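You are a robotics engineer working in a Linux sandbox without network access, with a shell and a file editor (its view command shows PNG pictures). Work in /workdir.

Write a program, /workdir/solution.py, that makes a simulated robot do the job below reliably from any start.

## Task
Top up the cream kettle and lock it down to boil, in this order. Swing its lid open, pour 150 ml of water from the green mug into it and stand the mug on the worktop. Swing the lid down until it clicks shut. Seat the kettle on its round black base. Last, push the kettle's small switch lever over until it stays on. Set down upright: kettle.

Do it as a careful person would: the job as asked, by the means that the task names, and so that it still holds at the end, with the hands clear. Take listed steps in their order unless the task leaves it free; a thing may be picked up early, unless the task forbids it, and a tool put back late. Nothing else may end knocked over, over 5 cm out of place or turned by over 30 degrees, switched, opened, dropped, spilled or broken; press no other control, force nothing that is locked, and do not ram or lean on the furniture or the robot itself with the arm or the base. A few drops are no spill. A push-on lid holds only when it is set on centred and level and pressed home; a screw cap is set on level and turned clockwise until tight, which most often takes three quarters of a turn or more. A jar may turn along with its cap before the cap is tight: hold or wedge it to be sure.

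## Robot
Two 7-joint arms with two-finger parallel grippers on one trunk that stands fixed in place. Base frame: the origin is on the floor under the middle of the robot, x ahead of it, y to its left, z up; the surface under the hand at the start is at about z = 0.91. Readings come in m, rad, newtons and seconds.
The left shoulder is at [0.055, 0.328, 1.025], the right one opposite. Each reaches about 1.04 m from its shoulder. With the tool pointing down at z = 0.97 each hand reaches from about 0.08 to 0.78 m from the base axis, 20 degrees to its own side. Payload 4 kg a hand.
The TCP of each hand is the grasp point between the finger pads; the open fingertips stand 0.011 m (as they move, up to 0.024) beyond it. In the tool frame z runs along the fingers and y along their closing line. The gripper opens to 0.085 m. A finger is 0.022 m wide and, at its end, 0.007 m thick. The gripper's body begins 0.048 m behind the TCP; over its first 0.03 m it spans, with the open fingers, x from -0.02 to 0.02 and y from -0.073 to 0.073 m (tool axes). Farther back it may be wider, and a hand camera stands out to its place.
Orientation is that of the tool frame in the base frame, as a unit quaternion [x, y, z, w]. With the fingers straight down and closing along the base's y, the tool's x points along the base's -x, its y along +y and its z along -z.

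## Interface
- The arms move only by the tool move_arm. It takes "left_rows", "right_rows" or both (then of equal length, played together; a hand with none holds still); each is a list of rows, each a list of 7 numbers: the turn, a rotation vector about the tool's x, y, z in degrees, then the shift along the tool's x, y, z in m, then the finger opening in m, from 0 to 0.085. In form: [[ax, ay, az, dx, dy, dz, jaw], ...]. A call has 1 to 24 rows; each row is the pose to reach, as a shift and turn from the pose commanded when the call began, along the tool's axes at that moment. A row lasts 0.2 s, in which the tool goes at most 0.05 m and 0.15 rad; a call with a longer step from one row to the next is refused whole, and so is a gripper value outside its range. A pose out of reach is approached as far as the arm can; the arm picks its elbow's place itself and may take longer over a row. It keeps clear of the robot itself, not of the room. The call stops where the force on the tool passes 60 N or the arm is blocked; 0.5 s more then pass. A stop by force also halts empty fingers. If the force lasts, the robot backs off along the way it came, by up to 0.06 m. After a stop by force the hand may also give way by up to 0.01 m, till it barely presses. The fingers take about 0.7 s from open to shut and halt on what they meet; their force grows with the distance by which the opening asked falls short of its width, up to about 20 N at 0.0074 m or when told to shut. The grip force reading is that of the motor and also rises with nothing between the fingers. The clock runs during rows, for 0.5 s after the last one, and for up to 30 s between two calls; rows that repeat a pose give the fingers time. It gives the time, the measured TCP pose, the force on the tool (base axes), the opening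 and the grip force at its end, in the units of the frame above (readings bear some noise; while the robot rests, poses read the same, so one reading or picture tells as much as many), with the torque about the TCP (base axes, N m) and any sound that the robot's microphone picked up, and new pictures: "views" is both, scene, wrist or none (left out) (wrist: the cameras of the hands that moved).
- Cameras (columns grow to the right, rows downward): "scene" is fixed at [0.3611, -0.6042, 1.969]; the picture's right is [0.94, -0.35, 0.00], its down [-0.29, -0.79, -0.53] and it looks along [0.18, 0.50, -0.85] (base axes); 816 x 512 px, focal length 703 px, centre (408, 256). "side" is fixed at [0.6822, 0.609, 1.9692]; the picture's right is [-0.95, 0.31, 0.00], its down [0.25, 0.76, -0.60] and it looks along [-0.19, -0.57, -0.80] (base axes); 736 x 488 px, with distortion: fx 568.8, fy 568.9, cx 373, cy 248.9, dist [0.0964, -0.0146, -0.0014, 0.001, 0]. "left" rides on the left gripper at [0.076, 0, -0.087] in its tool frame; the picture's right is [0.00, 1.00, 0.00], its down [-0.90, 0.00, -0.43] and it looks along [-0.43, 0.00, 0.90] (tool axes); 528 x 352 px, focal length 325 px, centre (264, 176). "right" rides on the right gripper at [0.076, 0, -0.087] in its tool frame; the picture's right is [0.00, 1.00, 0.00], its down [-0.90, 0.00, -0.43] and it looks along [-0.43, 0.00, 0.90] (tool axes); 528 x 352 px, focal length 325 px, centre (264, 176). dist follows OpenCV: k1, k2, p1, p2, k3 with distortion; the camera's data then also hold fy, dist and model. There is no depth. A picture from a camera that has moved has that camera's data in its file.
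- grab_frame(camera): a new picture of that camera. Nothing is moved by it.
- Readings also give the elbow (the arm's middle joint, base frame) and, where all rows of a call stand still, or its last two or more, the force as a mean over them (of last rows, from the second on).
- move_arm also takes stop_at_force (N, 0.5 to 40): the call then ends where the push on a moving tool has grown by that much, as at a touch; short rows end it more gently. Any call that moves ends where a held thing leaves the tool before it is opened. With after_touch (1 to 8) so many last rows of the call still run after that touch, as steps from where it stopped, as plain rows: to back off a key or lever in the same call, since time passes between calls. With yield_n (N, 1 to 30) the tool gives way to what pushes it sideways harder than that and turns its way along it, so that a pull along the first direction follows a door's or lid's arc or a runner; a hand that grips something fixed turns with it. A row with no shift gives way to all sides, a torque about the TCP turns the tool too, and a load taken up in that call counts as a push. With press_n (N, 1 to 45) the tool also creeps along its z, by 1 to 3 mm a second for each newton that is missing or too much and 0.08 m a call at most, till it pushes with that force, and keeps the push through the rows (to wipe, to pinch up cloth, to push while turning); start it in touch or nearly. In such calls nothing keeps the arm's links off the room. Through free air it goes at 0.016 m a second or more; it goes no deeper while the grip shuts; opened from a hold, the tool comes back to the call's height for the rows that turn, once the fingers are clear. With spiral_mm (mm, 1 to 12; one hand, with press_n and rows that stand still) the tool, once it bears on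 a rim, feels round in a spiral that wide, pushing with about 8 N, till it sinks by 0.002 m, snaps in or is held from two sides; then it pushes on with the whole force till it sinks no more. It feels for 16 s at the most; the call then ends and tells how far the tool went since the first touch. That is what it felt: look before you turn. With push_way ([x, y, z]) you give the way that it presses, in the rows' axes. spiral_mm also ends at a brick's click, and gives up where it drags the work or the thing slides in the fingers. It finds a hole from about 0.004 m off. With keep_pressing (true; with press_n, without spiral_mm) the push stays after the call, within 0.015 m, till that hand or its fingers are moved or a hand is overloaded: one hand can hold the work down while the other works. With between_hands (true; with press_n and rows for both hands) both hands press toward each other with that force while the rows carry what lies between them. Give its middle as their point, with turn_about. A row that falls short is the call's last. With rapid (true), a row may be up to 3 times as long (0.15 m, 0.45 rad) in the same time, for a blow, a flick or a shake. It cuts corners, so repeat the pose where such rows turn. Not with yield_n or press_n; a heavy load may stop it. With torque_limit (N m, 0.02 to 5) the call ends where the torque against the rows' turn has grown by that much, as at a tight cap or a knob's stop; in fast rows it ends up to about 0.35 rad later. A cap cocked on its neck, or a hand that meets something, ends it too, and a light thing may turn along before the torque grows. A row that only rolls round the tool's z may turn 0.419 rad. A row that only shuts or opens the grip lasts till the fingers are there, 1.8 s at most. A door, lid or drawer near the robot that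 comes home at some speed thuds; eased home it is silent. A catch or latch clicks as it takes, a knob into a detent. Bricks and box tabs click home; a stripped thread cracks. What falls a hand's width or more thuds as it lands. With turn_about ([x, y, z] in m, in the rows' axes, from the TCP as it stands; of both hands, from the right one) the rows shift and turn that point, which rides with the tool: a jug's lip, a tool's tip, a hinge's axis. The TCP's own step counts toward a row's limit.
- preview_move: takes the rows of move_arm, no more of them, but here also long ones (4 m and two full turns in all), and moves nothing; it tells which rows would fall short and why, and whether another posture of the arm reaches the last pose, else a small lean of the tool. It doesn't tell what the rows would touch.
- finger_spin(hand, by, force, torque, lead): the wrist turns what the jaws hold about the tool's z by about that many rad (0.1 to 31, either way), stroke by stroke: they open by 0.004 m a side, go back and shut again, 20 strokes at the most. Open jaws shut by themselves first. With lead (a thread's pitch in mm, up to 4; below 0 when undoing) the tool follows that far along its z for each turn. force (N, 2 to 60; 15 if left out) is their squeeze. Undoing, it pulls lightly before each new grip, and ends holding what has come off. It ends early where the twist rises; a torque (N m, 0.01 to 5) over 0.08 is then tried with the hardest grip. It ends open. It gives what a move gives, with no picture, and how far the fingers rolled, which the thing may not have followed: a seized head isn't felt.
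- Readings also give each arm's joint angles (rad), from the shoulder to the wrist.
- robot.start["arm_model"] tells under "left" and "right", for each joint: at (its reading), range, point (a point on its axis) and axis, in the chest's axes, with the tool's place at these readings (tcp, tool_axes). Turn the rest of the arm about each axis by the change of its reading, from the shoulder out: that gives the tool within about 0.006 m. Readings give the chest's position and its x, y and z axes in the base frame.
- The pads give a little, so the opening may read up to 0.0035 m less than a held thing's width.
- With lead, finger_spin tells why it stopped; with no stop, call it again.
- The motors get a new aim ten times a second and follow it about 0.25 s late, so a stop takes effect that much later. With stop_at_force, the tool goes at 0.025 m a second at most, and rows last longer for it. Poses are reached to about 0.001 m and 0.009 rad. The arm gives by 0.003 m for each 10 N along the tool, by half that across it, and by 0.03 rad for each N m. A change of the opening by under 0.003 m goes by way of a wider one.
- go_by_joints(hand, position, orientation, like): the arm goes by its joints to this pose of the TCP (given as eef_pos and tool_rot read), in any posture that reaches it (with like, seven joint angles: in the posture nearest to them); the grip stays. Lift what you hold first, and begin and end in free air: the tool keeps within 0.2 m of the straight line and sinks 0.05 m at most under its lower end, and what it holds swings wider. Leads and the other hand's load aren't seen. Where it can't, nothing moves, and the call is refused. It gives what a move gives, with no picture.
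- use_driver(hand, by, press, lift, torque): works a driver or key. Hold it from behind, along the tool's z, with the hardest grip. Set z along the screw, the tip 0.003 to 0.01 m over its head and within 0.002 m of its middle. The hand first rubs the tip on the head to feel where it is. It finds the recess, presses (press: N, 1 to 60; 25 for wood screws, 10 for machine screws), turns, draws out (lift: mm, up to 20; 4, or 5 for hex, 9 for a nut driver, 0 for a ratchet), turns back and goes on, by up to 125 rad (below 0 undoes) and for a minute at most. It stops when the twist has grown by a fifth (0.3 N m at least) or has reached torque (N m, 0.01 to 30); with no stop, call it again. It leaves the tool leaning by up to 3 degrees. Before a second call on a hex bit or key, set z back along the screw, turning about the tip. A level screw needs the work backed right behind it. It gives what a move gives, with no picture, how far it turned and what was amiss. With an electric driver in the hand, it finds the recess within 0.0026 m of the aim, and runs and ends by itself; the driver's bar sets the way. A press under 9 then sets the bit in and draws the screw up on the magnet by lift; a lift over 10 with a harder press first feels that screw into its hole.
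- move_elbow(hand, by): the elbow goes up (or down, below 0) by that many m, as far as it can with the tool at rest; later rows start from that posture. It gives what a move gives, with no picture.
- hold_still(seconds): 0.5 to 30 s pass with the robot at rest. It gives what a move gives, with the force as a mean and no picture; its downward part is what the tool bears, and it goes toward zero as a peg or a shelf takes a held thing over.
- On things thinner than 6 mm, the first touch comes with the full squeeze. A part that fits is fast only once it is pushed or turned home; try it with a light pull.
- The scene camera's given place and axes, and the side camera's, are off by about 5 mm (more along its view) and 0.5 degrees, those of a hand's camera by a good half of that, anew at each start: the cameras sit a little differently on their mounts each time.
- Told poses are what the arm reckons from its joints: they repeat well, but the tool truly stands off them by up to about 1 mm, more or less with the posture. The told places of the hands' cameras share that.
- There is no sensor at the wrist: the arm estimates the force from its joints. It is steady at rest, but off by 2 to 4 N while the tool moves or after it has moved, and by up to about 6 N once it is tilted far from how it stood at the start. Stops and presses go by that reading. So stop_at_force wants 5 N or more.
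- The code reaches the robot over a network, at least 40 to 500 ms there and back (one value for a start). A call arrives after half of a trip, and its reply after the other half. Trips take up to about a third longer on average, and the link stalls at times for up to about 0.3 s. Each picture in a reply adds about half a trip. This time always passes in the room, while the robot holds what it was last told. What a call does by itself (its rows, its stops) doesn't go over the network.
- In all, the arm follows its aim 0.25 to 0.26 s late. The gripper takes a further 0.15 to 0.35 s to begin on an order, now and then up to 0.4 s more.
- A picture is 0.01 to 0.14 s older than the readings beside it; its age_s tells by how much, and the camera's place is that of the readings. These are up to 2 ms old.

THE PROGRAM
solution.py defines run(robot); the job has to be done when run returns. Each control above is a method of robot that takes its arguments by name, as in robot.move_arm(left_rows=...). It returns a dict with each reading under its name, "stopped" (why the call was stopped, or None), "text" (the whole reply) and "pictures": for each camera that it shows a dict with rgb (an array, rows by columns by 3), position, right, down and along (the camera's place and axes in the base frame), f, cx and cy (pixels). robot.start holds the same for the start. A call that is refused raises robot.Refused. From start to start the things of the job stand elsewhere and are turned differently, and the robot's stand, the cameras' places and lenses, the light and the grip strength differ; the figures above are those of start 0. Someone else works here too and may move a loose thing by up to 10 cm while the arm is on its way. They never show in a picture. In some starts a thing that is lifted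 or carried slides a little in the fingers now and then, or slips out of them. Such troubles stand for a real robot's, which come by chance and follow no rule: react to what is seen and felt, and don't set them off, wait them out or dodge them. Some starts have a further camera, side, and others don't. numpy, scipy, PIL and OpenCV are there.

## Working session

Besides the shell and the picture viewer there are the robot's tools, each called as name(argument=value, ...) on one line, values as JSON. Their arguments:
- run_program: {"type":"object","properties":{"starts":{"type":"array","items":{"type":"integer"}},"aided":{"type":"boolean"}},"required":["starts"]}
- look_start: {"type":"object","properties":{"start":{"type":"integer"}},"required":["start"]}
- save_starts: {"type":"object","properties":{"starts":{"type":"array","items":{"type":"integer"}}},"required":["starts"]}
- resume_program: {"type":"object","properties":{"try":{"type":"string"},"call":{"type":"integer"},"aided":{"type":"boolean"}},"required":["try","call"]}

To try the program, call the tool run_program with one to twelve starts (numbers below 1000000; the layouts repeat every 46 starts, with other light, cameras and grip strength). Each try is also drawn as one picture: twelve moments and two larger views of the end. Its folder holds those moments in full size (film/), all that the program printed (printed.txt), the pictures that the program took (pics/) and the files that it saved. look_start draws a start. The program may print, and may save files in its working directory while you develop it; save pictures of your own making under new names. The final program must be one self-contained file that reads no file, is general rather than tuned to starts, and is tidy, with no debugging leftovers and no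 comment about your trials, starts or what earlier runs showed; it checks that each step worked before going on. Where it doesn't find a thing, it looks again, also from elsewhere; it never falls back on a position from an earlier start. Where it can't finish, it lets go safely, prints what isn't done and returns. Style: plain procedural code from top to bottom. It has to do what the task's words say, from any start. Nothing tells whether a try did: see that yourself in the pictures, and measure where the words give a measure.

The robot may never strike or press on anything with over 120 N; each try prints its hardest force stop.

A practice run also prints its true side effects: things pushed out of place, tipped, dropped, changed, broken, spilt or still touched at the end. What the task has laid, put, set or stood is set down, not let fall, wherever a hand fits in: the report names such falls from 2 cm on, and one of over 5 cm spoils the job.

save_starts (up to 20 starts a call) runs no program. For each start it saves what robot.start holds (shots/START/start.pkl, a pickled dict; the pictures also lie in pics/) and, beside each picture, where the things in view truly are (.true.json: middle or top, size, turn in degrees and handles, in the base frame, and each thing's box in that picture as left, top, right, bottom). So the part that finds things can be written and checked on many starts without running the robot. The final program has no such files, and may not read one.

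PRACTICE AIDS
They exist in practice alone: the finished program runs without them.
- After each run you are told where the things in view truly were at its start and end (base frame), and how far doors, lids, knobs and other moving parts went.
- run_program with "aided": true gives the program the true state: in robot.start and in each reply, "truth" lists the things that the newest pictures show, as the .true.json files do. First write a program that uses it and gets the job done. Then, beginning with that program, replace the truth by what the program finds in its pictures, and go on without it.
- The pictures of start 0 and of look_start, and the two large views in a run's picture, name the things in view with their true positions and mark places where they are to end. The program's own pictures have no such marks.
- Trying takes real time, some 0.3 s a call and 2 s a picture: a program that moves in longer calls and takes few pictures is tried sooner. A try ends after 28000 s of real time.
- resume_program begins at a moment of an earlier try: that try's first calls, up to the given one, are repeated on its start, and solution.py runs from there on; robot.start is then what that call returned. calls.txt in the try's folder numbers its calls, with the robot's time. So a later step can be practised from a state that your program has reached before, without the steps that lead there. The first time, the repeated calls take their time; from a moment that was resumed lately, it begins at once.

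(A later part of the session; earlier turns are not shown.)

```bash
cd /workdir/dev/src; cat 10_head.py 20_geom.py 40_move.py
```

```text
"""Top up the kettle from the green mug, shut it, seat it on its base and switch it on."""

import collections
import contextlib
import functools
import heapq
import itertools
from types import SimpleNamespace

import cv2
import numpy as np
from scipy import ndimage
from scipy.spatial.transform import Rotation

HANDS = ("left", "right")
AHEAD, LEFT, UP = np.eye(3)
WORKTOP_Z = 0.91
TRIES = 8
JAW_OPEN = 0.085
SHOULDER_TORQUE = 34.8
CAMERA_AT = np.array([0.076, 0.0, -0.087])
CAMERA_ALONG = np.array([-0.4306, 0.0, 0.9025])

# Kettle frame: origin under the middle of the body, x toward the handle, z up.
KNOB = np.array([-0.0128, 0.0, 0.2225])
KNOB_WIDTH = HANDLE_WIDTH = 0.0236
HINGE = np.array([0.0616, 0.0, 0.199])
LID_OPEN = np.radians(82)
LID_OVERRUN = np.radians(2)
KETTLE_RIM_Z = 0.196
KETTLE_HANDLE = np.array([[0.061, 0, 0.179], [0.103, 0, 0.180], [0.122, 0, 0.162],
                          [0.1255, 0, 0.064], [0.109, 0, 0.044], [0.080, 0, 0.0365]])
LEVER_BEARING = np.radians(-60)
LEVER_PIVOT = np.array([0.072, 0.0, 0.022])
LEVER_PADDLE = np.array([0.116, 0.0, 0.026])
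LEVER_ON = np.radians(14)
KETTLE_LOAD = (1.5, (-0.09, 0, 0))
HOOK_ROLL = np.radians(11)
HOOK_RISE = 0.014

# Mug frame: origin under the middle of the body, x toward the handle, z up.
MUG_RADIUS = 0.039
MUG_HEIGHT = 0.095
MUG_RIM = (0.0383, 0.0975)
MUG_BORE = 0.0352
MUG_FLOOR_Z = 0.011
MUG_LOAD = (0.46, (0, 0, 0))
MUG_LIFT = 0.226
POUR_PITCH = np.radians(22)
POUR_LEAD = np.radians(4)
WANTED_ML = 150
SPARE_ML = 7

BASE_RADIUS = 0.0895
BASE_RIM_Z = 0.023
BASE_SEAT_Z = 0.017

# Kitchen frame: origin at the worktop's front left corner, x toward the wall.
SINK = np.array([[0.092, -0.782, 0], [0.597, -0.782, 0], [0.597, -1.312, 0], [0.092, -1.312, 0]])
PLUG = np.array([0.61, -0.3, 0.17])

# Weights of red, green and blue that tell a part from the light worktop.
TINTS = {"light": (0, 0, 0), "bright": (0.8, 0.8, 0.8), "dark": (-0.5, -0.5, -0.5), "cream": (3, 1, -4),
         "green": (-1.6, 1.6, -0.8), "brown": (1.5, -1.5, -1), "rim": (4, -6, 2), "water": (-3.5, -0.7, 2.1),
         "blind": (np.nan,) * 3}
LOOSE_THINGS = ("mug", "mill", "kettle", "base")
ROUND_PARTS = {"kitchen": 2, "kettle": 3, "mug": 2, "base": 1, "mill": 2}

# How far off a pose may be: three shifts and three turns.
FIXED_CAMERA_DOUBT = [0.006] * 3 + [0.008] * 3
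HAND_CAMERA_DOUBT = [0.002] * 3 + [0.005] * 3
STANDING_DOUBT = [0.02, 0.02, 0, 0, 0, 0.2]
CARRIED_DOUBT = [0.003] * 3 + [0.03] * 3
LOOSE_DOUBT = [0.02] * 3 + [0.2] * 3

# Poses (x, y, yaw) that suit the arms' reach.
HANDY_KETTLE = (0.54, -0.09, np.radians(-98))
HANDY_MUG = (0.53, 0.18, np.radians(40))
TURNING_PLACE = (0.5, -0.27, 0.0)


class Setback(Exception):
    """A step did not work out this time."""


def changed(record, **fields):
    return SimpleNamespace(**{**vars(record), **fields})
# ---------------------------------------------------------------- geometry
# A pose is a 4 x 4 matrix; the helpers also take stacks of them.

def unit(v):
    v = np.asarray(v, float)
    return v / np.maximum(np.linalg.norm(v, axis=-1, keepdims=True), 1e-12)


def wrap(angle):
    return (angle + np.pi) % (2 * np.pi) - np.pi


def heading(angle):
    return np.stack([np.cos(angle), np.sin(angle), np.zeros_like(angle, float)], -1)


def bearing(v):
    return np.arctan2(v[..., 1], v[..., 0])


def degrees_range(first, last, step):
    return np.radians(np.arange(first, last + 1, step))


def yaw_of(pose):
    return bearing(axis(pose, 0))


def place(pose):
    return pose[..., :3, 3]


def axis(pose, index):
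    return pose[..., :3, index]


def make_pose(at=(0, 0, 0), turn=(0, 0, 0)):
    pose = np.eye(4)
    pose[:3, :3] = cv2.Rodrigues(np.array(turn, float))[0]
    pose[:3, 3] = at
    return pose


def turn_about(point, turn):
    return make_pose(point, turn) @ make_pose(-np.asarray(point, float))


def pose_along(at, z, x):
    """The pose at a point whose z axis is given and whose x axis is as near to x as can be."""
    z = unit(z)
    x = unit(x - z * np.dot(x, z))
    pose = np.eye(4)
    pose[:3] = np.column_stack([x, np.cross(z, x), z, at])
    return pose


def tool_pose(at, course, pitch, roll=0.0):
    """The tool pointing along a course and pitched down; without roll its camera is on top."""
    level = np.array([[0, 0, 1, 0], [0, -1, 0, 0], [1, 0, 0, 0], [0, 0, 0, 1]])
    return make_pose(at, UP * course) @ make_pose(turn=LEFT * pitch) @ level @ make_pose(turn=UP * roll)


def standing(x, y, yaw=0.0, height=0.0):
    return make_pose([x, y, WORKTOP_Z + height], UP * yaw)


def raised(pose, height):
    return make_pose(UP * height) @ pose


def backed(pose, distance):
    return pose @ make_pose(-UP * distance)


def apply(pose, points):
    points = np.asarray(points, float)
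    shift = place(pose) if points.ndim == 1 else place(pose)[..., None, :]
    return points @ np.swapaxes(pose[..., :3, :3], -1, -2) + shift


def turn_between(a, b):
    """Rotation vector, in base axes, from pose a to pose b."""
    return Rotation.from_matrix(b[..., :3, :3] @ np.swapaxes(a[..., :3, :3], -1, -2)).as_rotvec()


def gap_between(a, b):
    return np.linalg.norm(place(b) - place(a), axis=-1), np.linalg.norm(turn_between(a, b), axis=-1)


def in_steps(poses, step, turn):
    """Poses along the straight legs between the given ones, without the first."""
    out = []
    for a, b in zip(poses[:-1], poses[1:]):
        distance, angle = gap_between(a, b)
        count = max(1, int(np.ceil(max(np.max(distance) / step, np.max(angle) / turn))))
        whole_turn = turn_between(a, b)
        for share in np.arange(1, count + 1) / count:
            pose = a + (b - a) * share
            pose[..., :3, :3] = Rotation.from_rotvec(whole_turn * share).as_matrix() @ a[..., :3, :3]
            out.append(pose)
    return out
# ---------------------------------------------------------------- moving

def note(bot, reply):
    """Keep the readings of a reply."""
    for hand in HANDS:
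        bot.joints[hand] = np.array(reply[hand + "_joint angles"])
        bot.tool[hand] = make_pose(reply[hand + "_eef_pos"], Rotation.from_quat(reply[hand + "_tool_rot"]).as_rotvec())
        bot.width[hand] = reply[hand + "_gripper_width"]
        bot.force[hand] = np.array(reply.get(hand + "_mean force", reply[hand + "_ft_force"]))
    bot.clicks += "click" in str(reply.get("heard", ""))
    return reply


def play(bot, hand, poses, jaw=None, **options):
    """Send one row for each pose; gives the reason if the hand did not get to the last one."""
    if jaw is not None:
        bot.jaw[hand] = jaw
    for first in range(0, len(poses), 24):
        chunk = np.array(poses[first:first + 24])
        moves = np.linalg.inv(bot.aim[hand]) @ chunk
        rows = np.column_stack([Rotation.from_matrix(moves[:, :3, :3]).as_rotvec(degrees=True), place(moves),
                                np.full(len(moves), bot.jaw[hand])])
        reply = note(bot, bot.robot.move_arm(**{hand + "_rows": rows.tolist()}, **options))
        if reply["stopped"] or "out of reach" in reply["text"]:
            bot.aim[hand] = bot.tool[hand]
            return reply["stopped"] or "out of reach"
        bot.aim[hand] = chunk[-1]
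    return None


def glide(bot, hand, poses, jaw=None, speed=0.15, spin=0.6):
    """Move the tool in straight legs through the poses, at the speed (m/s) and spin (rad/s)."""
    reason = play(bot, hand, in_steps([bot.aim[hand], *poses], 0.2 * speed, 0.2 * spin), jaw)
    if reason:
        raise Setback(f"the {hand} hand was stopped: {reason}")


def feel(bot, hand, poses, force, speed=0.025):
    """Move slowly through the poses; tells whether a push of that force ended the move."""
    return bool(play(bot, hand, in_steps([bot.aim[hand], *poses], 0.2 * speed, 0.04), stop_at_force=force))


def set_jaw(bot, hand, jaw):
    play(bot, hand, [bot.aim[hand]], jaw)


def pause(bot, seconds):
    note(bot, bot.robot.hold_still(seconds=seconds))


def swing(bot, hand, goal):
    """Go straight to the joint angles, in parts that keep the tool near a line; tells whether the arm got there."""
    start = bot.joints[hand]
    tools = forward(bot.arm[hand], np.linspace(start, goal, 15))[0]
    ends = place(tools[[0, -1]])
    short = np.abs(goal - start).max() < 0.3
    if short or (distance_to(rod(ends[0], ends[1] + 1e-6, 0), place(tools)).max() < 0.14
                 and place(tools)[:, 2].min() > ends[:, 2].min() - 0.03):
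        try:
            reply = note(bot, bot.robot.go_by_joints(
                hand=hand, position=ends[1].tolist(), like=goal.tolist(),
                orientation=Rotation.from_matrix(tools[-1, :3, :3]).as_quat().tolist()))
        except bot.robot.Refused:
            if short:
                return False
        else:
            bot.aim[hand] = bot.tool[hand] if reply["stopped"] else tools[-1]
            if reply["stopped"]:
                raise Setback(f"the {hand} arm was stopped: {reply['stopped']}")
            return np.abs(goal - bot.joints[hand]).max() < 0.3
    return swing(bot, hand, (start + goal) / 2) and swing(bot, hand, goal)


def travel(bot, hand, goal):
    """Bring the empty arm to the joint angles through free air."""
    for margin in (0.04, 0.03, 0.025):
        route = joint_route(bot, hand, goal, margin)
        if route and all(swing(bot, hand, stop) for stop in route):
            return
        play(bot, hand, in_steps([bot.aim[hand], raised(bot.aim[hand], 0.04)], 0.02, 1))
    raise Setback(f"the {hand} arm found no free way")


def rest(bot, hand):
    if np.abs(bot.joints[hand] - bot.rest[hand]).max() > 0.3:
        travel(bot, hand, bot.rest[hand])


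def looking_at(target, course, pitch, distance, roll=0.0):
    """The tool pose whose camera looks at the target along a course, pitched down, from a distance."""
    pose = tool_pose(target, course, pitch - np.cos(roll) * np.arccos(CAMERA_ALONG[2]), roll)
    return pose @ make_pose(-CAMERA_AT - distance * CAMERA_ALONG)


def resting_joints(bot, hand):
    """A posture out of the other arm's way, from which the hand's camera sees the worktop before the robot."""
    side = 1 if hand == "right" else -1
    plans = [new_plan([looking_at([0.6, -0.06 * side, WORKTOP_Z], np.radians(course) * side, np.radians(pitch), 0.72)],
                      abs(course - 60) / 20 + abs(pitch - 48) / 10) for course in (50, 60) for pitch in (48, 54)]
    return cheapest(rate(bot, hand, plans, surroundings(bot, hand), JAW_OPEN)).joints


def wake(robot):
    """The program's state: what the robot reads, what it was told, and what it has found."""
    bot = SimpleNamespace(robot=robot, arm={hand: read_arm(robot.start, hand) for hand in HANDS}, joints={}, tool={},
                          width={}, force={}, clicks=0, things={}, lid=0.0, lever=0.0,
                          poured=0.0, landing=None, plan=None, cameras=list(robot.start["pictures"]), casts={})
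    note(bot, robot.start)
    bot.aim = dict(bot.tool)
    bot.jaw = {hand: min(JAW_OPEN, bot.width[hand]) for hand in HANDS}
    bot.rest = {hand: resting_joints(bot, hand) for hand in HANDS}
    return bot
```

```bash
cd /workdir/dev/src; cat 30_arm.py
```

```text
# ---------------------------------------------------------------- arm kinematics

def read_arm(start, hand):
    model = start["arm_model"][hand]
    chest = np.eye(4)
    chest[:3] = np.column_stack([*start["chest axes"], start["chest position"]])
    points = apply(chest, model["point"] + [model["tcp"]])
    axes = unit(np.array(model["axis"]) @ chest[:3, :3].T)
    tool = chest @ pose_along(model["tcp"], model["tool_axes"][2], model["tool_axes"][0])
    low, high = np.array(model["range"]).T
    low[3] = max(low[3], 0.25)
    return SimpleNamespace(at=np.array(model["at"]), low=low, high=high, foot=points[0], axes=axes,
                           links=np.diff(points, axis=0), tool=tool[:3, :3],
                           shoulder=np.array([*points[0, :2], points[1, 2]]),
                           skews=np.array([np.cross(np.eye(3), a) for a in axes]))


def forward(arm, joints):
    """Tool poses, joint points and joint axes for rows of joint angles."""
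    angles = np.atleast_2d(joints) - arm.at
    count = len(angles)
    sines, cosines = np.sin(angles)[..., None, None], np.cos(angles)[..., None, None]
    turns = np.eye(3) + sines * arm.skews + (1 - cosines) * (arm.skews @ arm.skews)
    points, axes = np.empty((2, count, 7, 3))
    rotation, point = np.eye(3), arm.foot
    for i in range(7):
        points[:, i], axes[:, i] = point, rotation @ arm.axes[i]
        rotation = rotation @ turns[:, i]
        point = point + rotation @ arm.links[i]
    tools = np.tile(np.eye(4), (count, 1, 1))
    tools[:, :3, :3], tools[:, :3, 3] = rotation @ arm.tool, point
    return tools, points, axes


def follow(arm, joints, targets, rounds=2):
    """The nearest joint angles that reach the targets, and by how much they fall short."""
    bending = [1, 3, 5]
    for done in range(rounds + 1):
        tools, points, axes = forward(arm, joints)
        twist = np.cross(tools[:, :3, :3], targets[..., :3, :3], axis=-2).sum(-1) / 2
        miss = np.concatenate([place(targets) - place(tools), 0.3 * twist], 1)
        if done == rounds:
            return joints, np.linalg.norm(miss, axis=1)
        rates = np.concatenate([np.cross(axes, place(tools)[:, None] - points), 0.3 * axes], 2)
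        change = (rates @ np.linalg.solve(np.swapaxes(rates, 1, 2) @ rates + 1e-4 * np.eye(6), miss[..., None]))[..., 0]
        joints = joints + change / np.maximum(1, np.abs(change).max(1, keepdims=True) / 0.4)
        joints[:, bending] = np.clip(joints[:, bending], arm.low[bending], arm.high[bending])


def postures(arm, targets, swivels):
    """Joint angles for the targets, with the elbow swung out of its highest place by the swivels."""
    (tool,), (points,), (axes,) = forward(arm, np.zeros(7))
    upper, fore, palm = np.linalg.norm(np.diff([points[1], points[3], points[5], place(tool)], axis=0), axis=1)
    rest = pose_along(UP, UP, np.cross(axes[3], UP))[:3, :3]
    signs = np.sign(axes @ (UP + axes[3]))
    span = place(targets) - palm * axis(targets, 2) - arm.shoulder
    length = np.clip(np.linalg.norm(span, axis=1), upper - fore + 0.01, upper + fore - 0.002)
    along = unit(span)
    across = unit(np.cross(UP, along))
    hinge = across * np.cos(swivels)[:, None] + np.cross(along, across) * np.sin(swivels)[:, None]
    rise = np.arccos((upper ** 2 + length ** 2 - fore ** 2) / (2 * upper * length))
    bend = np.arccos((length ** 2 - upper ** 2 - fore ** 2) / (2 * upper * fore))
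    bone = Rotation.from_rotvec(-hinge * rise[:, None]).apply(along)
    upper_arm = np.stack([np.cross(hinge, bone), hinge, bone], -1)
    forearm = upper_arm @ Rotation.from_rotvec(LEFT * bend[:, None]).as_matrix()
    wrist = np.swapaxes(forearm, 1, 2) @ targets[:, :3, :3] @ tool[:3, :3].T @ rest
    return signs * np.column_stack([*ball_joint(rest.T @ upper_arm), bend, *ball_joint(wrist)])


def ball_joint(m):
    """The angles about z, y and z that make up the rotations."""
    return np.arctan2(m[:, 1, 2], m[:, 0, 2]), np.arccos(m[:, 2, 2].clip(-1, 1)), np.arctan2(m[:, 2, 1], -m[:, 2, 0])


def twins(tracks):
    """The four joint tracks (shoulder or wrist turned over) that give the arm the same shapes."""
    out = []
    for shoulder, wrist in itertools.product((0, 1), repeat=2):
        twin = tracks * [1, 1 - 2 * shoulder, 1, 1, 1, 1 - 2 * wrist, 1]
        twin = twin + np.pi * np.array([shoulder, 0, shoulder, 0, wrist, 0, wrist])
        out.append(twin + wrap(twin[0]) - twin[0])
    return np.array(out)


def shoulder_strain(arm, joints, load):
    """The share of the shoulder's torque that it takes to hold a load: a mass at a point of the tool's frame."""
    tools, points, axes = forward(arm, joints)
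    levers = np.stack([points[:, 3], points[:, 5], place(tools), apply(tools, load[1])], -1) - points[:, 1, :, None]
    moments = np.cross(levers @ [1.98, 1.96, 1.08, load[0]], 9.81 * UP)
    return np.abs((moments * axes[:, 1]).sum(1)) / SHOULDER_TORQUE


# ---------------------------------------------------------------- clearance
# The arms and their loads are sets of balls (x, y, z, radius); the room is a list of solids.

def block(pose, low, high):
    low, high = np.array(low), np.array(high)
    return "block", pose @ make_pose((low + high) / 2), (high - low) / 2


def drum(pose, foot_radius, top_radius, height):
    return "drum", pose, (foot_radius, top_radius, height)


def rod(a, b, radius):
    return "rod", make_pose(a), (np.subtract(b, a), radius)


def distance_to(solid, points):
    kind, pose, size = solid
    local = (points - place(pose)) @ pose[:3, :3]
    if kind == "rod":
        span, radius = size
        share = np.clip(local @ span / (span @ span), 0, 1)
        return np.linalg.norm(local - share[..., None] * span, axis=-1) - radius
    if kind == "block":
        outside = np.moveaxis(np.abs(local) - size, -1, 0)
    else:
        foot_radius, top_radius, height = size
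        radius = np.interp(local[..., 2], [0, height], [foot_radius, top_radius])
        outside = np.array([np.hypot(local[..., 0], local[..., 1]) - radius,
                            np.abs(local[..., 2] - height / 2) - height / 2])
    return np.sqrt((np.maximum(outside, 0) ** 2).sum(0)) + np.minimum(outside.max(0), 0)


def room_for(solids, centres, radii):
    """Least distance, up to 0.1 m, between the solids and each row of balls."""
    least = np.full(len(centres), 0.1)
    low, high = centres.min(0), centres.max(0)
    reach = np.linalg.norm(high - low, axis=1) / 2 + radii + 0.1
    for solid in solids:
        near = distance_to(solid, (low + high) / 2) < reach
        if near.any():
            least = np.minimum(least, (distance_to(solid, centres[:, near]) - radii[near]).min(1))
    return least


def fingertip(jaw):
    """How far the fingertips stand beyond the TCP."""
    return 0.024 - 0.013 * (jaw / JAW_OPEN) ** 2.5


def finger_balls(jaw):
    tip, half = fingertip(jaw), jaw / 2
    one = np.array([[0, half + 0.004, tip - 0.008, 0.011], [0, half + 0.008, tip - 0.028, 0.013],
                    [0, half + 0.016, tip - 0.050, 0.017]])
    return np.vstack([one, one * [1, -1, 1, 1]])


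def palm_balls(jaw):
    paired = np.array([[0, 0.040 + 0.18 * jaw, -0.066, 0.020], [0, 0.018, -0.070, 0.024], [0.056, 0.026, -0.150, 0.027]])
    single = [[0.083, 0, -0.100, 0.023], [0.053, 0, -0.115, 0.015], [-0.038, 0, -0.102, 0.028]]
    trunk = [[0, 0, -depth, 0.042] for depth in (0.115, 0.15, 0.19, 0.23, 0.27)]
    return np.vstack([paired, paired * [1, -1, 1, 1], single, trunk])


def link_balls(points, axes):
    shoulder, elbow, wrist = points[:, 1], points[:, 3], points[:, 5]
    centres = [shoulder + (elbow - shoulder) * share for share in (0.55, 0.7, 0.85)]
    centres += [elbow + side * 0.03 * axes[:, 3] for side in (-1, 1)]
    centres += [elbow + (wrist - elbow) * share for share in (0.2, 0.4, 0.6, 0.8)]
    centres += [wrist + side * 0.028 * axes[:, 5] for side in (-1, 1)]
    return np.stack(centres, 1), np.array([0.058] * 5 + [0.052] * 4 + [0.043] * 2)


def kitchen_solids(corner):
    """Wall, microwave, tap and plug, from the worktop's front left corner."""
    return [block(corner, (0.62, -2, -1), (1.2, 2, 2)), block(corner, (0.09, 0.08, -0.1), (0.62, 0.7, 0.215)),
            block(corner, (0.33, -1.14, 0), (0.62, -1.01, 0.37)),
            block(corner, PLUG - 0.02, PLUG + 0.02)]


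def lid_pose(kettle, lid):
    return kettle @ turn_about(HINGE, LEFT * lid)


def lid_solids(kettle, lid):
    top = lid_pose(kettle, lid)
    return [drum(top @ make_pose([0.003, 0, KETTLE_RIM_Z]), 0.06, 0.04, 0.014),
            rod(*apply(top, [KNOB - 0.012 * UP, KNOB - 0.004 * UP]), 0.012)]


def kettle_solids(kettle, lid):
    handle = apply(kettle, KETTLE_HANDLE[[0, 1, 2, 3, 5]])
    spout = apply(kettle, [[-0.045, 0, 0.17], [-0.068, 0, 0.186]])
    return [drum(kettle, 0.079, 0.063, KETTLE_RIM_Z), rod(*spout, 0.014), *lid_solids(kettle, lid),
            block(kettle @ make_pose(turn=UP * LEVER_BEARING), (0.07, -0.014, 0.016), (0.127, 0.014, 0.028)),
            *[rod(a, b, 0.012) for a, b in zip(handle[:-1], handle[1:])]]


def mug_solids(mug):
    return [drum(mug, MUG_RADIUS, MUG_RADIUS, MUG_HEIGHT), block(mug, (0.03, -0.007, 0.02), (0.076, 0.007, 0.083))]


def kettle_balls():
    foot = 0.056 * heading(degrees_range(0, 330, 30)) + 0.021 * UP
    handle = np.linspace(KETTLE_HANDLE[2], KETTLE_HANDLE[3], 5)
    tips = [0.113 * heading(LEVER_BEARING) + 0.022 * UP, [-0.067, 0, 0.186]]
    centres = np.vstack([foot, handle, tips, 0.08 * UP, 0.15 * UP])
    return np.column_stack([centres, [0.024] * 12 + [0.016] * 7 + [0.074, 0.071]])


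def mug_balls():
    ring = 0.026 * heading(degrees_range(0, 300, 60))
    centres = np.vstack([ring + 0.012 * UP, ring + 0.083 * UP, [[0, 0, 0.048], [0.055, 0, 0.04], [0.055, 0, 0.065]]])
    return np.column_stack([centres, [0.016] * 12 + [0.041, 0.022, 0.022]])


def robot_solids(bot, hand):
    """The parts of the robot that this hand's arm has to keep away from."""
    other = other_hand(hand)
    (tool,), (points,), _ = forward(bot.arm[other], bot.joints[other])
    solids = [rod(arm.shoulder - 0.4 * UP, arm.shoulder - 0.01 * UP, 0.065) for arm in bot.arm.values()]
    solids += [rod((-0.08, 0, 0.7), (-0.08, 0, 1.5), 0.04), rod((-0.03, -0.04, 1.54), (-0.03, 0.04, 1.54), 0.1),
               block(np.eye(4), (-0.2, -0.45, 0), (0.16, 0.45, 0.75)),
               rod(points[1], points[3], 0.07), rod(points[3], points[5], 0.065),
               rod(points[5], apply(tool, [0, 0, -0.03]), 0.055),
               block(tool, (-0.056, -0.075, -0.17), (0.1, 0.075, -0.04))]
    return solids


def other_hand(hand):
    return HANDS[hand == "left"]


def things_solids(bot, *without):
    """All that stands above the worktop, but for the things named."""
    makers = {"kitchen": kitchen_solids, "mug": mug_solids, "kettle": lambda pose: kettle_solids(pose, bot.lid),
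              "base": lambda pose: [drum(pose, BASE_RADIUS, BASE_RADIUS, BASE_RIM_Z)],
              "mill": lambda pose: [drum(pose, 0.032, 0.026, 0.182)]}
    return [solid for name, pose in bot.things.items() if name not in without for solid in makers[name](pose)]


def ground_solid(bot):
    """The kitchen units; until they are found, all that lies below the kettle's height."""
    if "kitchen" in bot.things:
        return block(bot.things["kitchen"], (0, -2, -1), (0.7, 0.8, 0))
    return block(standing(0.25, 0), (0, -2, -1), (1, 2, 0.23))


def surroundings(bot, hand, *without):
    return robot_solids(bot, hand) + things_solids(bot, *without) + [ground_solid(bot)]


def arm_room(arm, joints, solids, tool_balls, link_solids=()):
    """Clearance of the whole arm from the solids, and of its links alone from the link solids."""
    tools, points, axes = forward(arm, joints)
    return np.minimum(room_for(solids, apply(tools, tool_balls[:, :3]), tool_balls[:, 3]),
                      room_for([*solids, *link_solids], *link_balls(points, axes)) - 0.015)


def hand_balls(jaw):
    return np.vstack([finger_balls(jaw), palm_balls(jaw)])


# ---------------------------------------------------------------- judging paths

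def rate(bot, hand, plans, solids, jaw, link_solids=(), load=None):
    """The plans whose paths of tool poses the arm can follow, each with its cost and its first joint angles."""
    plans = [plan for plan in plans if np.isfinite(plan.cost)]
    if not plans:
        return plans
    arm, balls = bot.arm[hand], hand_balls(jaw)
    swivels = np.radians([0, -35, 35, -65, 65])
    legs = np.swapaxes(np.repeat([plan.path for plan in plans], len(swivels), 0), 0, 1)
    joints = postures(arm, legs[0], np.tile(swivels, len(plans)))
    steps = [legs[0], *in_steps(legs, 0.05, 0.25)]
    tracks = np.zeros((len(steps), len(joints), 7))
    room, strain = np.full(len(joints), 0.1), np.zeros(len(joints))
    alive = np.arange(len(joints))
    for i, targets in enumerate(steps):
        joints, miss = follow(arm, joints, targets[alive], 2 if i else 3)
        tracks[i, alive] = joints
        room[alive] = np.minimum(room[alive], arm_room(arm, joints, solids, balls, link_solids))
        if load:
            strain[alive] = np.maximum(strain[alive], shoulder_strain(arm, joints, load))
        good = (miss < 0.002) & (room[alive] > 0.008) & (strain[alive] < 1.1)
        joints, alive = joints[good], alive[good]
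        if not len(alive):
            return []
    tracks = twins(tracks[:, alive])
    slack = np.minimum(tracks - arm.low, arm.high - tracks).min(1) / [2.5, 1, 2.5, 1, 2.5, 1, 2.5]
    costs = (2 * np.exp(-slack / 0.15).sum(-1) + 3 * np.exp(-room[alive] / 0.02)
             + np.interp(strain[alive], [0.85, 0.94, 1.1], [0, 0.7, 6])
             + 0.1 * np.abs(np.diff(tracks, axis=1)).max(-1).sum(1)
             + 0.15 * np.abs(tracks[:, 0] - bot.joints[hand]).max(-1))
    costs[slack.min(-1) < 0.04] = np.inf
    rated = {}
    for column in np.argsort(-costs.min(0)):
        twin, number = costs[:, column].argmin(), alive[column] // len(swivels)
        if np.isfinite(costs[twin, column]):
            rated[number] = changed(plans[number], hand=hand, jaw=jaw, joints=tracks[twin, 0, column],
                                    cost=plans[number].cost + costs[twin, column])
    return list(rated.values())


def joint_route(bot, hand, goal, margin):
    """The shortest chain of joint angles to the goal that keeps a margin from all things, or None."""
    arm, start, balls = bot.arm[hand], bot.joints[hand], hand_balls(bot.jaw[hand])
    own, others = robot_solids(bot, hand), things_solids(bot) + [ground_solid(bot)]

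    def room(joints):
        return np.minimum(arm_room(arm, joints, own, balls) + 0.025, arm_room(arm, joints, others, balls))

    def clear(joints):
        away = np.abs(joints[:, None] - [start, goal]).max(-1)
        return room(joints) > np.minimum(margin, (ends - 0.004 + 0.06 * away).min(1))

    ends = room(np.array([start, goal]))
    line = np.linspace(start, goal, 6)
    tools = forward(arm, line)[0]
    shifts = itertools.product((0, -0.1), (0, -0.1, 0.1), (0, 0.06, 0.14, 0.25), (0, 0.08))
    targets = np.vstack([make_pose(shift) @ backed(tools, back) for *shift, back in shifts])
    stops = follow(arm, np.tile(line, (len(targets) // len(line), 1)), targets, 5)[0]
    stops = np.vstack([stops, stops + np.random.default_rng(0).normal(0, 0.3, stops.shape)])
    stops = stops[clear(stops) & (stops > arm.low + 0.1).all(1) & (stops < arm.high - 0.1).all(1)]
    stops = np.vstack([start, goal, stops])
    to_goal = np.abs(stops - goal).max(1) + 0.25 * (np.arange(len(stops)) != 1)
    queue, reached, checks = [(0, 0, [0])], set(), 0
    while queue and checks < 1500:
        _, length, way = heapq.heappop(queue)
        if way[-1] in reached:
            continue
        checks += 1
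        a, b = stops[way[-2:][0]], stops[way[-1]]
        if not clear(np.linspace(a, b, int(np.abs(b - a).max() / 0.04) + 2)).all():
            continue
        if way[-1] == 1:
            return list(stops[way[1:]])
        reached.add(way[-1])
        lengths = length + 0.25 + np.abs(stops - b).max(1) + 0.1 * np.linalg.norm(stops - b, axis=1)
        for stop in set(range(len(stops))) - reached:
            heapq.heappush(queue, (lengths[stop] + to_goal[stop], lengths[stop], way + [stop]))
    return None
```

```bash
cd /workdir/dev/src; cat 50_see.py
```

```text
# ---------------------------------------------------------------- what things look like
# A thing is drawn as convex parts, each a tint and a cloud of corners.

def lathe(*profile):
    """Corners of a round part, from its radii and heights."""
    return np.vstack([radius * heading(degrees_range(0, 350, 10)) + height * UP for radius, height in profile])


def box(low, high):
    return np.array(list(itertools.product(*zip(low, high))))


def tubes(tint, line, radius):
    ball = lathe(*radius * heading(degrees_range(-90, 90, 30))[:, :2])[::3]
    return [(tint, np.vstack([a + ball, b + ball])) for a, b in zip(line[:-1], line[1:])]


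def moved(pose, parts):
    return [(tint, apply(pose, corners)) for tint, corners in parts]


def lever_pose(kettle, lever):
    return kettle @ make_pose(turn=UP * LEVER_BEARING) @ turn_about(LEVER_PIVOT, LEFT * lever)


@functools.cache
def drawings(lid, lever):
    """The parts of each thing in its own frame, the round ones first."""
    rim = lathe((0.06, KETTLE_RIM_Z))
    cover = np.maximum(lathe((0.0595, 0.197), (0.0595, 0.2), (0.04, 0.206), (0.01, 0.209)), [-0.04, -1, 0])
    paddle = LEVER_PADDLE + box((-0.018, -0.012, -0.006), (0.01, 0.012, 0))
    ear = 0.032 * heading(degrees_range(-90, 90, 30))[:, [0, 2, 1]] + [0.0395, 0, 0.054]
    return {"kitchen": [("bright", box((0, -1.5, 0), (0.62, 0, 0))), ("dark", SINK)],
            "mug": [("green", lathe((0.036, 0), (0.04, MUG_HEIGHT))), ("light", lathe(MUG_RIM)),
                    *tubes("green", ear, 0.0055)],
            "mill": [("brown", lathe((0.028, 0), (0.017, 0.12))), ("brown", lathe((0.02, 0.125), (0.02, 0.165)))],
            "kettle": [("dark", lathe((0.0775, 0), (0.0775, 0.013))), ("cream", lathe((0.0765, 0.013), (0.06, 0.19))),
                       ("dark", rim), ("dark", np.vstack([rim[15:22], [-0.077, 0, 0.194]])),
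                       *tubes("dark", KETTLE_HANDLE, 0.0115), ("dark", apply(lever_pose(np.eye(4), lever), paddle)),
                       ("dark", apply(lid_pose(np.eye(4), lid), cover))],
            "base": [("dark", lathe((BASE_RADIUS, 0), (BASE_RADIUS, BASE_RIM_Z)))]}


def blinds(bot):
    """The parts of the robot and of the kitchen that may hide things."""
    microwave = [("blind", box((0.09, 0.08, 0), (0.5, 0.55, 0.21)))]
    parts = moved(bot.things["kitchen"], microwave) if "kitchen" in bot.things else []
    for hand in HANDS:
        _, (points,), _ = forward(bot.arm[hand], bot.joints[hand])
        half, tip = bot.width[hand] / 2, fingertip(max(bot.width[hand], 0))
        pad = box((-0.013, half - 0.002, tip - 0.04), (0.013, half + 0.012, tip + 0.002))
        links = np.vstack([box((-0.017, half - 0.002, tip - 0.045), (0.017, half + 0.028, tip - 0.035)),
                           box((-0.021, 0, -0.09), (0.021, 0.068, -0.08))])
        fingers = [("blind", corners * [1, side, 1]) for corners in (pad, links) for side in (-1, 1)]
        camera = ("blind", box((0.03, -0.025, -0.17), (0.1, 0.025, -0.088)))
        parts += moved(bot.tool[hand], [*fingers, camera, ("blind", lathe((0.04, -0.08), (0.055, -0.3)))])
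        parts += tubes("blind", points[[1, 3, 5]], 0.06)
    return parts


# ---------------------------------------------------------------- edges in pictures

def take_view(bot, camera):
    """A new picture without colour cast or distortion, and the camera's pose (x right, y down, z along)."""
    shot = bot.robot.grab_frame(camera=camera)["pictures"][camera]
    lens = np.array([[shot["f"], 0, shot["cx"] - 0.5], [0, shot.get("fy", shot["f"]), shot["cy"] - 0.5], [0, 0, 1]])
    rgb = cv2.undistort(np.float32(shot["rgb"]), lens, np.array(shot.get("dist", [0.0] * 5)))
    rgb = cv2.GaussianBlur(rgb, (0, 0), 0.7)
    grey = rgb.mean(2, keepdims=True)
    cast = bot.casts.setdefault(camera, np.median((rgb / (grey + 1))[grey[..., 0] >= np.median(grey)], axis=0))
    pose = pose_along(shot["position"], shot["along"], np.array(shot["right"]))
    return SimpleNamespace(rgb=rgb / cast, lens=lens, pose=pose,
                           doubt=HAND_CAMERA_DOUBT if camera in HANDS else FIXED_CAMERA_DOUBT)


def depth_of(view, points):
    return (points - place(view.pose)) @ axis(view.pose, 2)


def project(view, points):
    rays = (points - place(view.pose)) @ view.pose[:3, :3] @ view.lens.T
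    return np.float32(rays[..., :2] / np.maximum(rays[..., 2:], 1e-4))


def colours_at(view, points):
    """The colours at rows of points; outside the picture they are not numbers."""
    return cv2.remap(view.rgb, project(view, points), None, cv2.INTER_LINEAR, borderValue=[np.nan] * 3)


def numbers_at(view, canvas, points):
    return cv2.remap(canvas, project(view, points), None, cv2.INTER_NEAREST, borderValue=1)


def outline(view, things, hiding=(), faint=False):
    """The edges that the things' parts would show: points, directions across them, tints, and the things' numbers."""
    eye, canvas = place(view.pose), np.zeros(view.rgb.shape[:2], np.uint8)
    parts = [(owner, *part) for owner, parts in enumerate([*things, hiding]) for part in parts]
    parts.sort(key=lambda part: -np.linalg.norm(part[2].mean(0) - eye) - (part[1] == "bright"))
    rows = [np.zeros((0, 8))]
    for number, (owner, tint, corners) in enumerate(parts, 2):
        corners = corners[depth_of(view, corners) > 0.03]
        if len(corners) > 2:
            loop = corners[cv2.convexHull(project(view, corners), returnPoints=False)[:, 0]]
            cv2.fillConvexPoly(canvas, np.int32(8 * project(view, loop)), number, shift=3)
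            sides = np.roll(loop, -1, 0) - loop
            ends = np.cumsum(np.linalg.norm(sides, axis=1))
            stations = np.arange(0.002, ends[-1] * (tint != "blind"), 0.02 if ends[-1] > 1 else 0.004)
            side = np.searchsorted(ends, stations)
            points = loop[side] + sides[side] + unit(sides[side]) * (stations - ends[side])[:, None]
            rows.append(np.column_stack([points, unit(np.cross(sides[side], points - eye)),
                                         np.tile([number, owner], (len(side), 1))]))
    points, across, (numbers, owners) = np.vstack(rows)[:, :3], np.vstack(rows)[:, 3:6], np.vstack(rows)[:, 6:].T
    grain = depth_of(view, points) / view.lens[0, 0]
    tints = np.array([TINTS[tint] for tint in ("light", "blind", *(part[1] for part in parts))])
    inner, outer = (numbers_at(view, canvas, np.array([[eye, *(points + side * grain[:, None] * across)]]))[0, 1:]
                    for side in (-0.6, 1.3))
    steps = tints[inner] - tints[outer]
    shown = (inner == numbers) & (np.abs(steps).sum(1) > 0) & ((steps != TINTS["cream"]).any(1) | faint)
    return SimpleNamespace(points=points[shown], across=across[shown], tints=steps[shown], grain=grain[shown],
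                           owners=owners[shown].astype(int), canvas=canvas)


def find_edges(view, edges, reach):
    """How far off each point of an outline the picture's edge lies, and how plainly it shows (0 to 1)."""
    if not len(edges.points):
        return np.zeros((2, 0))
    offsets, gap = np.linspace(-reach, reach, 33), np.maximum(1.5 * edges.grain, reach / 16)[:, None]
    inner, outer = (colours_at(view, edges.points[:, None] + (offsets + side * gap)[..., None] * edges.across[:, None])
                    for side in (-1, 1))
    light = np.nan_to_num(np.maximum(inner, outer).mean(2)).max(1, keepdims=True) + 10
    contrast = np.nan_to_num(((inner - outer) * edges.tints[:, None]).sum(2)) / light
    best = (contrast * (1 - 0.3 * (offsets / reach) ** 2)).argmax(1)
    return offsets[best], np.clip(4 * contrast[np.arange(len(best)), best] - 0.5, 0, 1) * (best % 32 > 0)


def evidence(views, parts, others, reach):
    """The number of points of the parts' outlines that have an edge near them, less those that have none."""
    outlines = [(view, outline(view, [parts], others)) for view in views]
    return sum((2 * find_edges(view, edges, reach)[1] - 1)[edges.owners == 0].sum() for view, edges in outlines)


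def adjusted(pose, change):
    """The pose shifted by the first three numbers and turned on the spot by the last three."""
    return make_pose(change[:3]) @ turn_about(place(pose), change[3:]) @ pose


def fit(views, poses, parts, doubts, hiding=(), reaches=(0.018, 0.009, 0.005, 0.003)):
    """Move things and cameras, within their doubts, till the outlines lie on the pictures' edges.

    Gives the things' poses, the views, and for each thing how many points of its outline fit and do not fit.
    """
    count, doubts = len(poses), np.concatenate([*doubts, *(view.doubt for view in views)])
    changes = np.zeros((count + len(views), 6))
    for reach in reaches:
        things = [moved(adjusted(*pair), drawing) for *pair, drawing in zip(poses, changes, parts)]
        found = []
        for number, view in enumerate(views, count):
            view = changed(view, pose=adjusted(view.pose, changes[number]))
            edges = outline(view, things, hiding)
            rates = np.zeros((len(edges.points), *changes.shape))
            for column, sign, centre in ((edges.owners, 1, place(np.array(poses))[edges.owners]), (number, -1, place(view.pose))):
                rates[np.arange(len(rates)), column] = sign * np.hstack([edges.across, np.cross(edges.points - centre, edges.across)])
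            found.append([rates.reshape(-1, changes.size), *find_edges(view, edges, reach), edges.grain, edges.owners])
        rates, offsets, plain, grain, owners = map(np.concatenate, zip(*found))
        wanted, misses, noise = offsets + rates @ changes.ravel(), 0 * offsets, np.hypot(0.0005, 0.4 * grain)
        for leeway in reach * np.array([1, 0.5, 0.3, 0.2, 0.1]):
            weighted = (rates * doubts).T * plain / (3 * noise) ** 2 / (1 + (misses / (leeway + noise)) ** 2) ** 2
            changes = doubts * np.linalg.solve(weighted @ (rates * doubts) + np.eye(len(doubts)), weighted @ wanted)
            misses, changes = wanted - rates @ changes, changes.reshape(-1, 6)
    fitting = plain * (np.abs(misses) < 0.001 + 2 * noise)
    return ([adjusted(*pair) for pair in zip(poses, changes)],
            [changed(view, pose=adjusted(view.pose, change)) for view, change in zip(views, changes[count:])],
            np.column_stack([np.bincount(owners, share, count) for share in (fitting, 1 - fitting)]))


def search(bot, views, name, others):
    """The pose on the worktop's level at which a thing's outline shows best, beside the other things."""
    parts, hiding = drawings(bot.lid, bot.lever)[name], blinds(bot)
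    for other, pose in others.items():
        hiding += [("blind", corners) for _, corners in moved(pose, drawings(bot.lid, bot.lever)[other])]
    middle = standing(0.3, 0.3) if name == "kitchen" else standing(0.6, -0.05)
    spots = place(middle) + np.mgrid[-0.45:0.45:0.008, -0.5:0.5:0.008, 0:1].reshape(3, -1).T
    scores = np.zeros(len(spots))
    for view in views:
        edges, hidden = outline(view, [moved(middle, parts[:ROUND_PARTS[name]])], faint=True), outline(view, [], hiding).canvas
        some = slice(0, None, len(edges.points) // 60 + 1)
        if len(edges.points):
            turns = (bearing(spots - place(view.pose)) - bearing(place(middle) - place(view.pose))) * (name != "kitchen")
            turns = np.swapaxes(Rotation.from_rotvec(UP * turns[:, None]).as_matrix(), 1, 2)
            sides = [spots[:, None] + (edges.points - place(middle) + side * edges.across)[some] @ turns
                     for side in (-0.007, 0.007)]
            inner, outer = (colours_at(view, points) for points in sides)
            contrast = ((inner - outer) * edges.tints[some]).sum(2) / (np.maximum(inner, outer).sum(2) / 3 + 10)
            shown = numbers_at(view, hidden, sides[0]) == 0
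            scores += (np.nan_to_num(np.clip(contrast, -0.3, 0.7) - 0.1) * shown).mean(1)
    poses = [standing(*spots[scores.argmax(), :2], yaw)
             for yaw in degrees_range(0, 350 * (len(parts) > ROUND_PARTS[name]), 10)]
    return max(poses, key=lambda pose: evidence(views, moved(pose, parts), hiding, 0.009))


# ---------------------------------------------------------------- finding things

def off_base(things):
    return np.linalg.norm((place(things["kettle"]) - place(things["base"]))[:2])


def refit(bot, views, things, carried):
    """Fit the loose things at once and tell how the lid stands; gives the poses of those that the pictures bear out."""
    names, parts, hiding = list(things), drawings(bot.lid, bot.lever), blinds(bot)
    doubts = {name: CARRIED_DOUBT if name in carried else STANDING_DOUBT for name in names}
    if {"kettle", "base"} <= things.keys() - carried and off_base(things) < 2 * BASE_RADIUS:
        doubts["kettle"] = LOOSE_DOUBT
    poses, views, counts = fit(views, list(things.values()), [parts[name] for name in names], doubts.values(), hiding)
    if "kettle" in names and counts[names.index("kettle"), 0] > 80:
        *body, lid = moved(poses[names.index("kettle")], drawings(LID_OPEN, bot.lever)["kettle"])
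        bot.lid = LID_OPEN * (evidence(views, [lid], body + hiding, 0.005) + 10 * np.sign(bot.lid - 0.1) > 0)
    return {name: pose for name, pose, (good, bad) in zip(names, poses, counts)
            if good > 1.5 * bad + (-10 if name in bot.things else 20)}


def observe(bot, **carried):
    """Take pictures, and find again what is no longer where it was; gives the poses, also of what is carried."""
    views = [take_view(bot, camera) for camera in bot.cameras]
    if "kitchen" not in bot.things:
        bot.things = refit(bot, views, {"kitchen": search(bot, views, "kitchen", {})}, carried)
    known = {name: pose for name, pose in {**bot.things, **carried}.items() if name != "kitchen"}
    seen = known and refit(bot, views, known, carried)
    lost = [name for name in LOOSE_THINGS if name not in {**carried, **seen}]
    for name in lost:
        bot.things.pop(name, None)
        seen[name] = search(bot, views, name, {**carried, **seen})
    if lost:
        seen = refit(bot, views, seen, carried)
    bot.things.update({name: pose for name, pose in seen.items() if name not in carried})
    return seen


def missing(bot):
    return [name for name in ("kitchen", "kettle", "mug", "base") if name not in bot.things]


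def survey(bot):
    """Find the things of the job, and look from other places for those that do not show."""
    observe(bot)
    for x, y in itertools.product((0.45, 0.7), (0.2, -0.25)):
        if missing(bot):
            with contextlib.suppress(Setback):
                begin(bot, best_plan(bot, plan_view, [x, y, WORKTOP_Z], 0.55), "worktop")
            observe(bot)
    if missing(bot):
        raise Setback("no " + " and no ".join(missing(bot)) + " is in sight")


def look(bot, name, planned, **carried):
    """Make sure that a thing is still about where a plan has it."""
    seen = observe(bot, **carried)
    distance, angle = gap_between(planned, seen.get(name, np.eye(4)))
    if distance > 0.025 or angle > 0.25:
        raise Setback(f"the {name} is not where it was")
    return seen


def gauge(bot, hand, grip):
    """How the mug sits in the fingers, and how many millilitres it holds."""
    views = [changed(take_view(bot, hand), doubt=np.zeros(6))]
    mug, doubt = bot.tool[hand] @ np.linalg.inv(grip), LOOSE_DOUBT[:5] + [0]
    rim, water = [("rim", lathe(MUG_RIM))], [("water", lathe((MUG_BORE, 0)))]
    fits = [fit(views, [raised(mug, -sunk)], [rim], [doubt], (), (0.012, 0.008, 0.004, 0.002, 0.001)) for sunk in (0, 0.012)]
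    (mug,), _, ((good, _),) = max(fits, key=lambda result: result[2][0, 0])
    if good < 15:
        raise Setback("the mug's rim does not show between the fingers")
    levels = [make_pose(apply(mug, UP * level)) for level in np.arange(MUG_FLOOR_Z, 0.085, 0.002)]
    surface = max(levels, key=lambda pose: evidence(views, moved(pose, water), (), 0.0012))
    (surface,), _, _ = fit(views, [surface], [water], [[0.01] * 3 + [0] * 3], (), (0.003, 0.002, 0.001))
    level = place(np.linalg.inv(mug) @ surface)[2]
    return np.linalg.inv(mug) @ bot.tool[hand], 1e6 * np.pi * MUG_BORE ** 2 * (level - MUG_FLOOR_Z)


def lamp_is_lit(bot, hand):
    """Whether the hand's camera shows a bright dot on the lever's dark paddle."""
    paddle = LEVER_PADDLE + np.mgrid[-0.010:0.004:15j, -0.007:0.007:15j, 0:1].reshape(3, -1).T
    blue = colours_at(take_view(bot, hand), apply(lever_pose(bot.things["kettle"], LEVER_ON), paddle)[None])[0, :, 2]
    return blue.max() > 1.5 * np.median(blue) + 40


def find_cord(bot, hand):
    """Points of the base's cord: where it meets the rim, and where it runs across the dish."""
    (base,), (view,), _ = fit([take_view(bot, hand)], [bot.things["base"]], [drawings(0, 0)["base"]],
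                              [STANDING_DOUBT], blinds(bot))
    grid = np.mgrid[-0.12:0.12:241j, -0.12:0.12:241j, BASE_RIM_Z:1:1j][..., 0].T
    radii = np.linalg.norm(grid[..., :2], axis=-1)
    grey = np.sqrt(np.nan_to_num(colours_at(view, place(base) + grid).mean(2)))
    thin_and_dark = cv2.morphologyEx(grey, cv2.MORPH_BLACKHAT, np.ones((11, 11)))
    meets = bearing(grid).flat[np.argmax(ndimage.uniform_filter(thin_and_dark * (abs(radii - 0.099) < 0.006), 15))]
    meets += np.clip(0.5 * wrap(meets - plug_bearing(bot)), -0.5, 0.5)
    xx, xy, yy = (ndimage.gaussian_filter(grey, 2, order) for order in ((2, 0), (1, 1), (0, 2)))
    ridges = ndimage.gaussian_filter(np.hypot(xx - yy, 2 * xy), 2)
    patches, _ = ndimage.label((ridges > max(0.012, 3 * np.median(ridges[radii < 0.068]))) & (radii < 0.068))
    across = (patches > 0) & (np.bincount(patches.ravel())[patches] > 300)
    return np.vstack([0.075 * heading(meets), grid[across][::10]])
```

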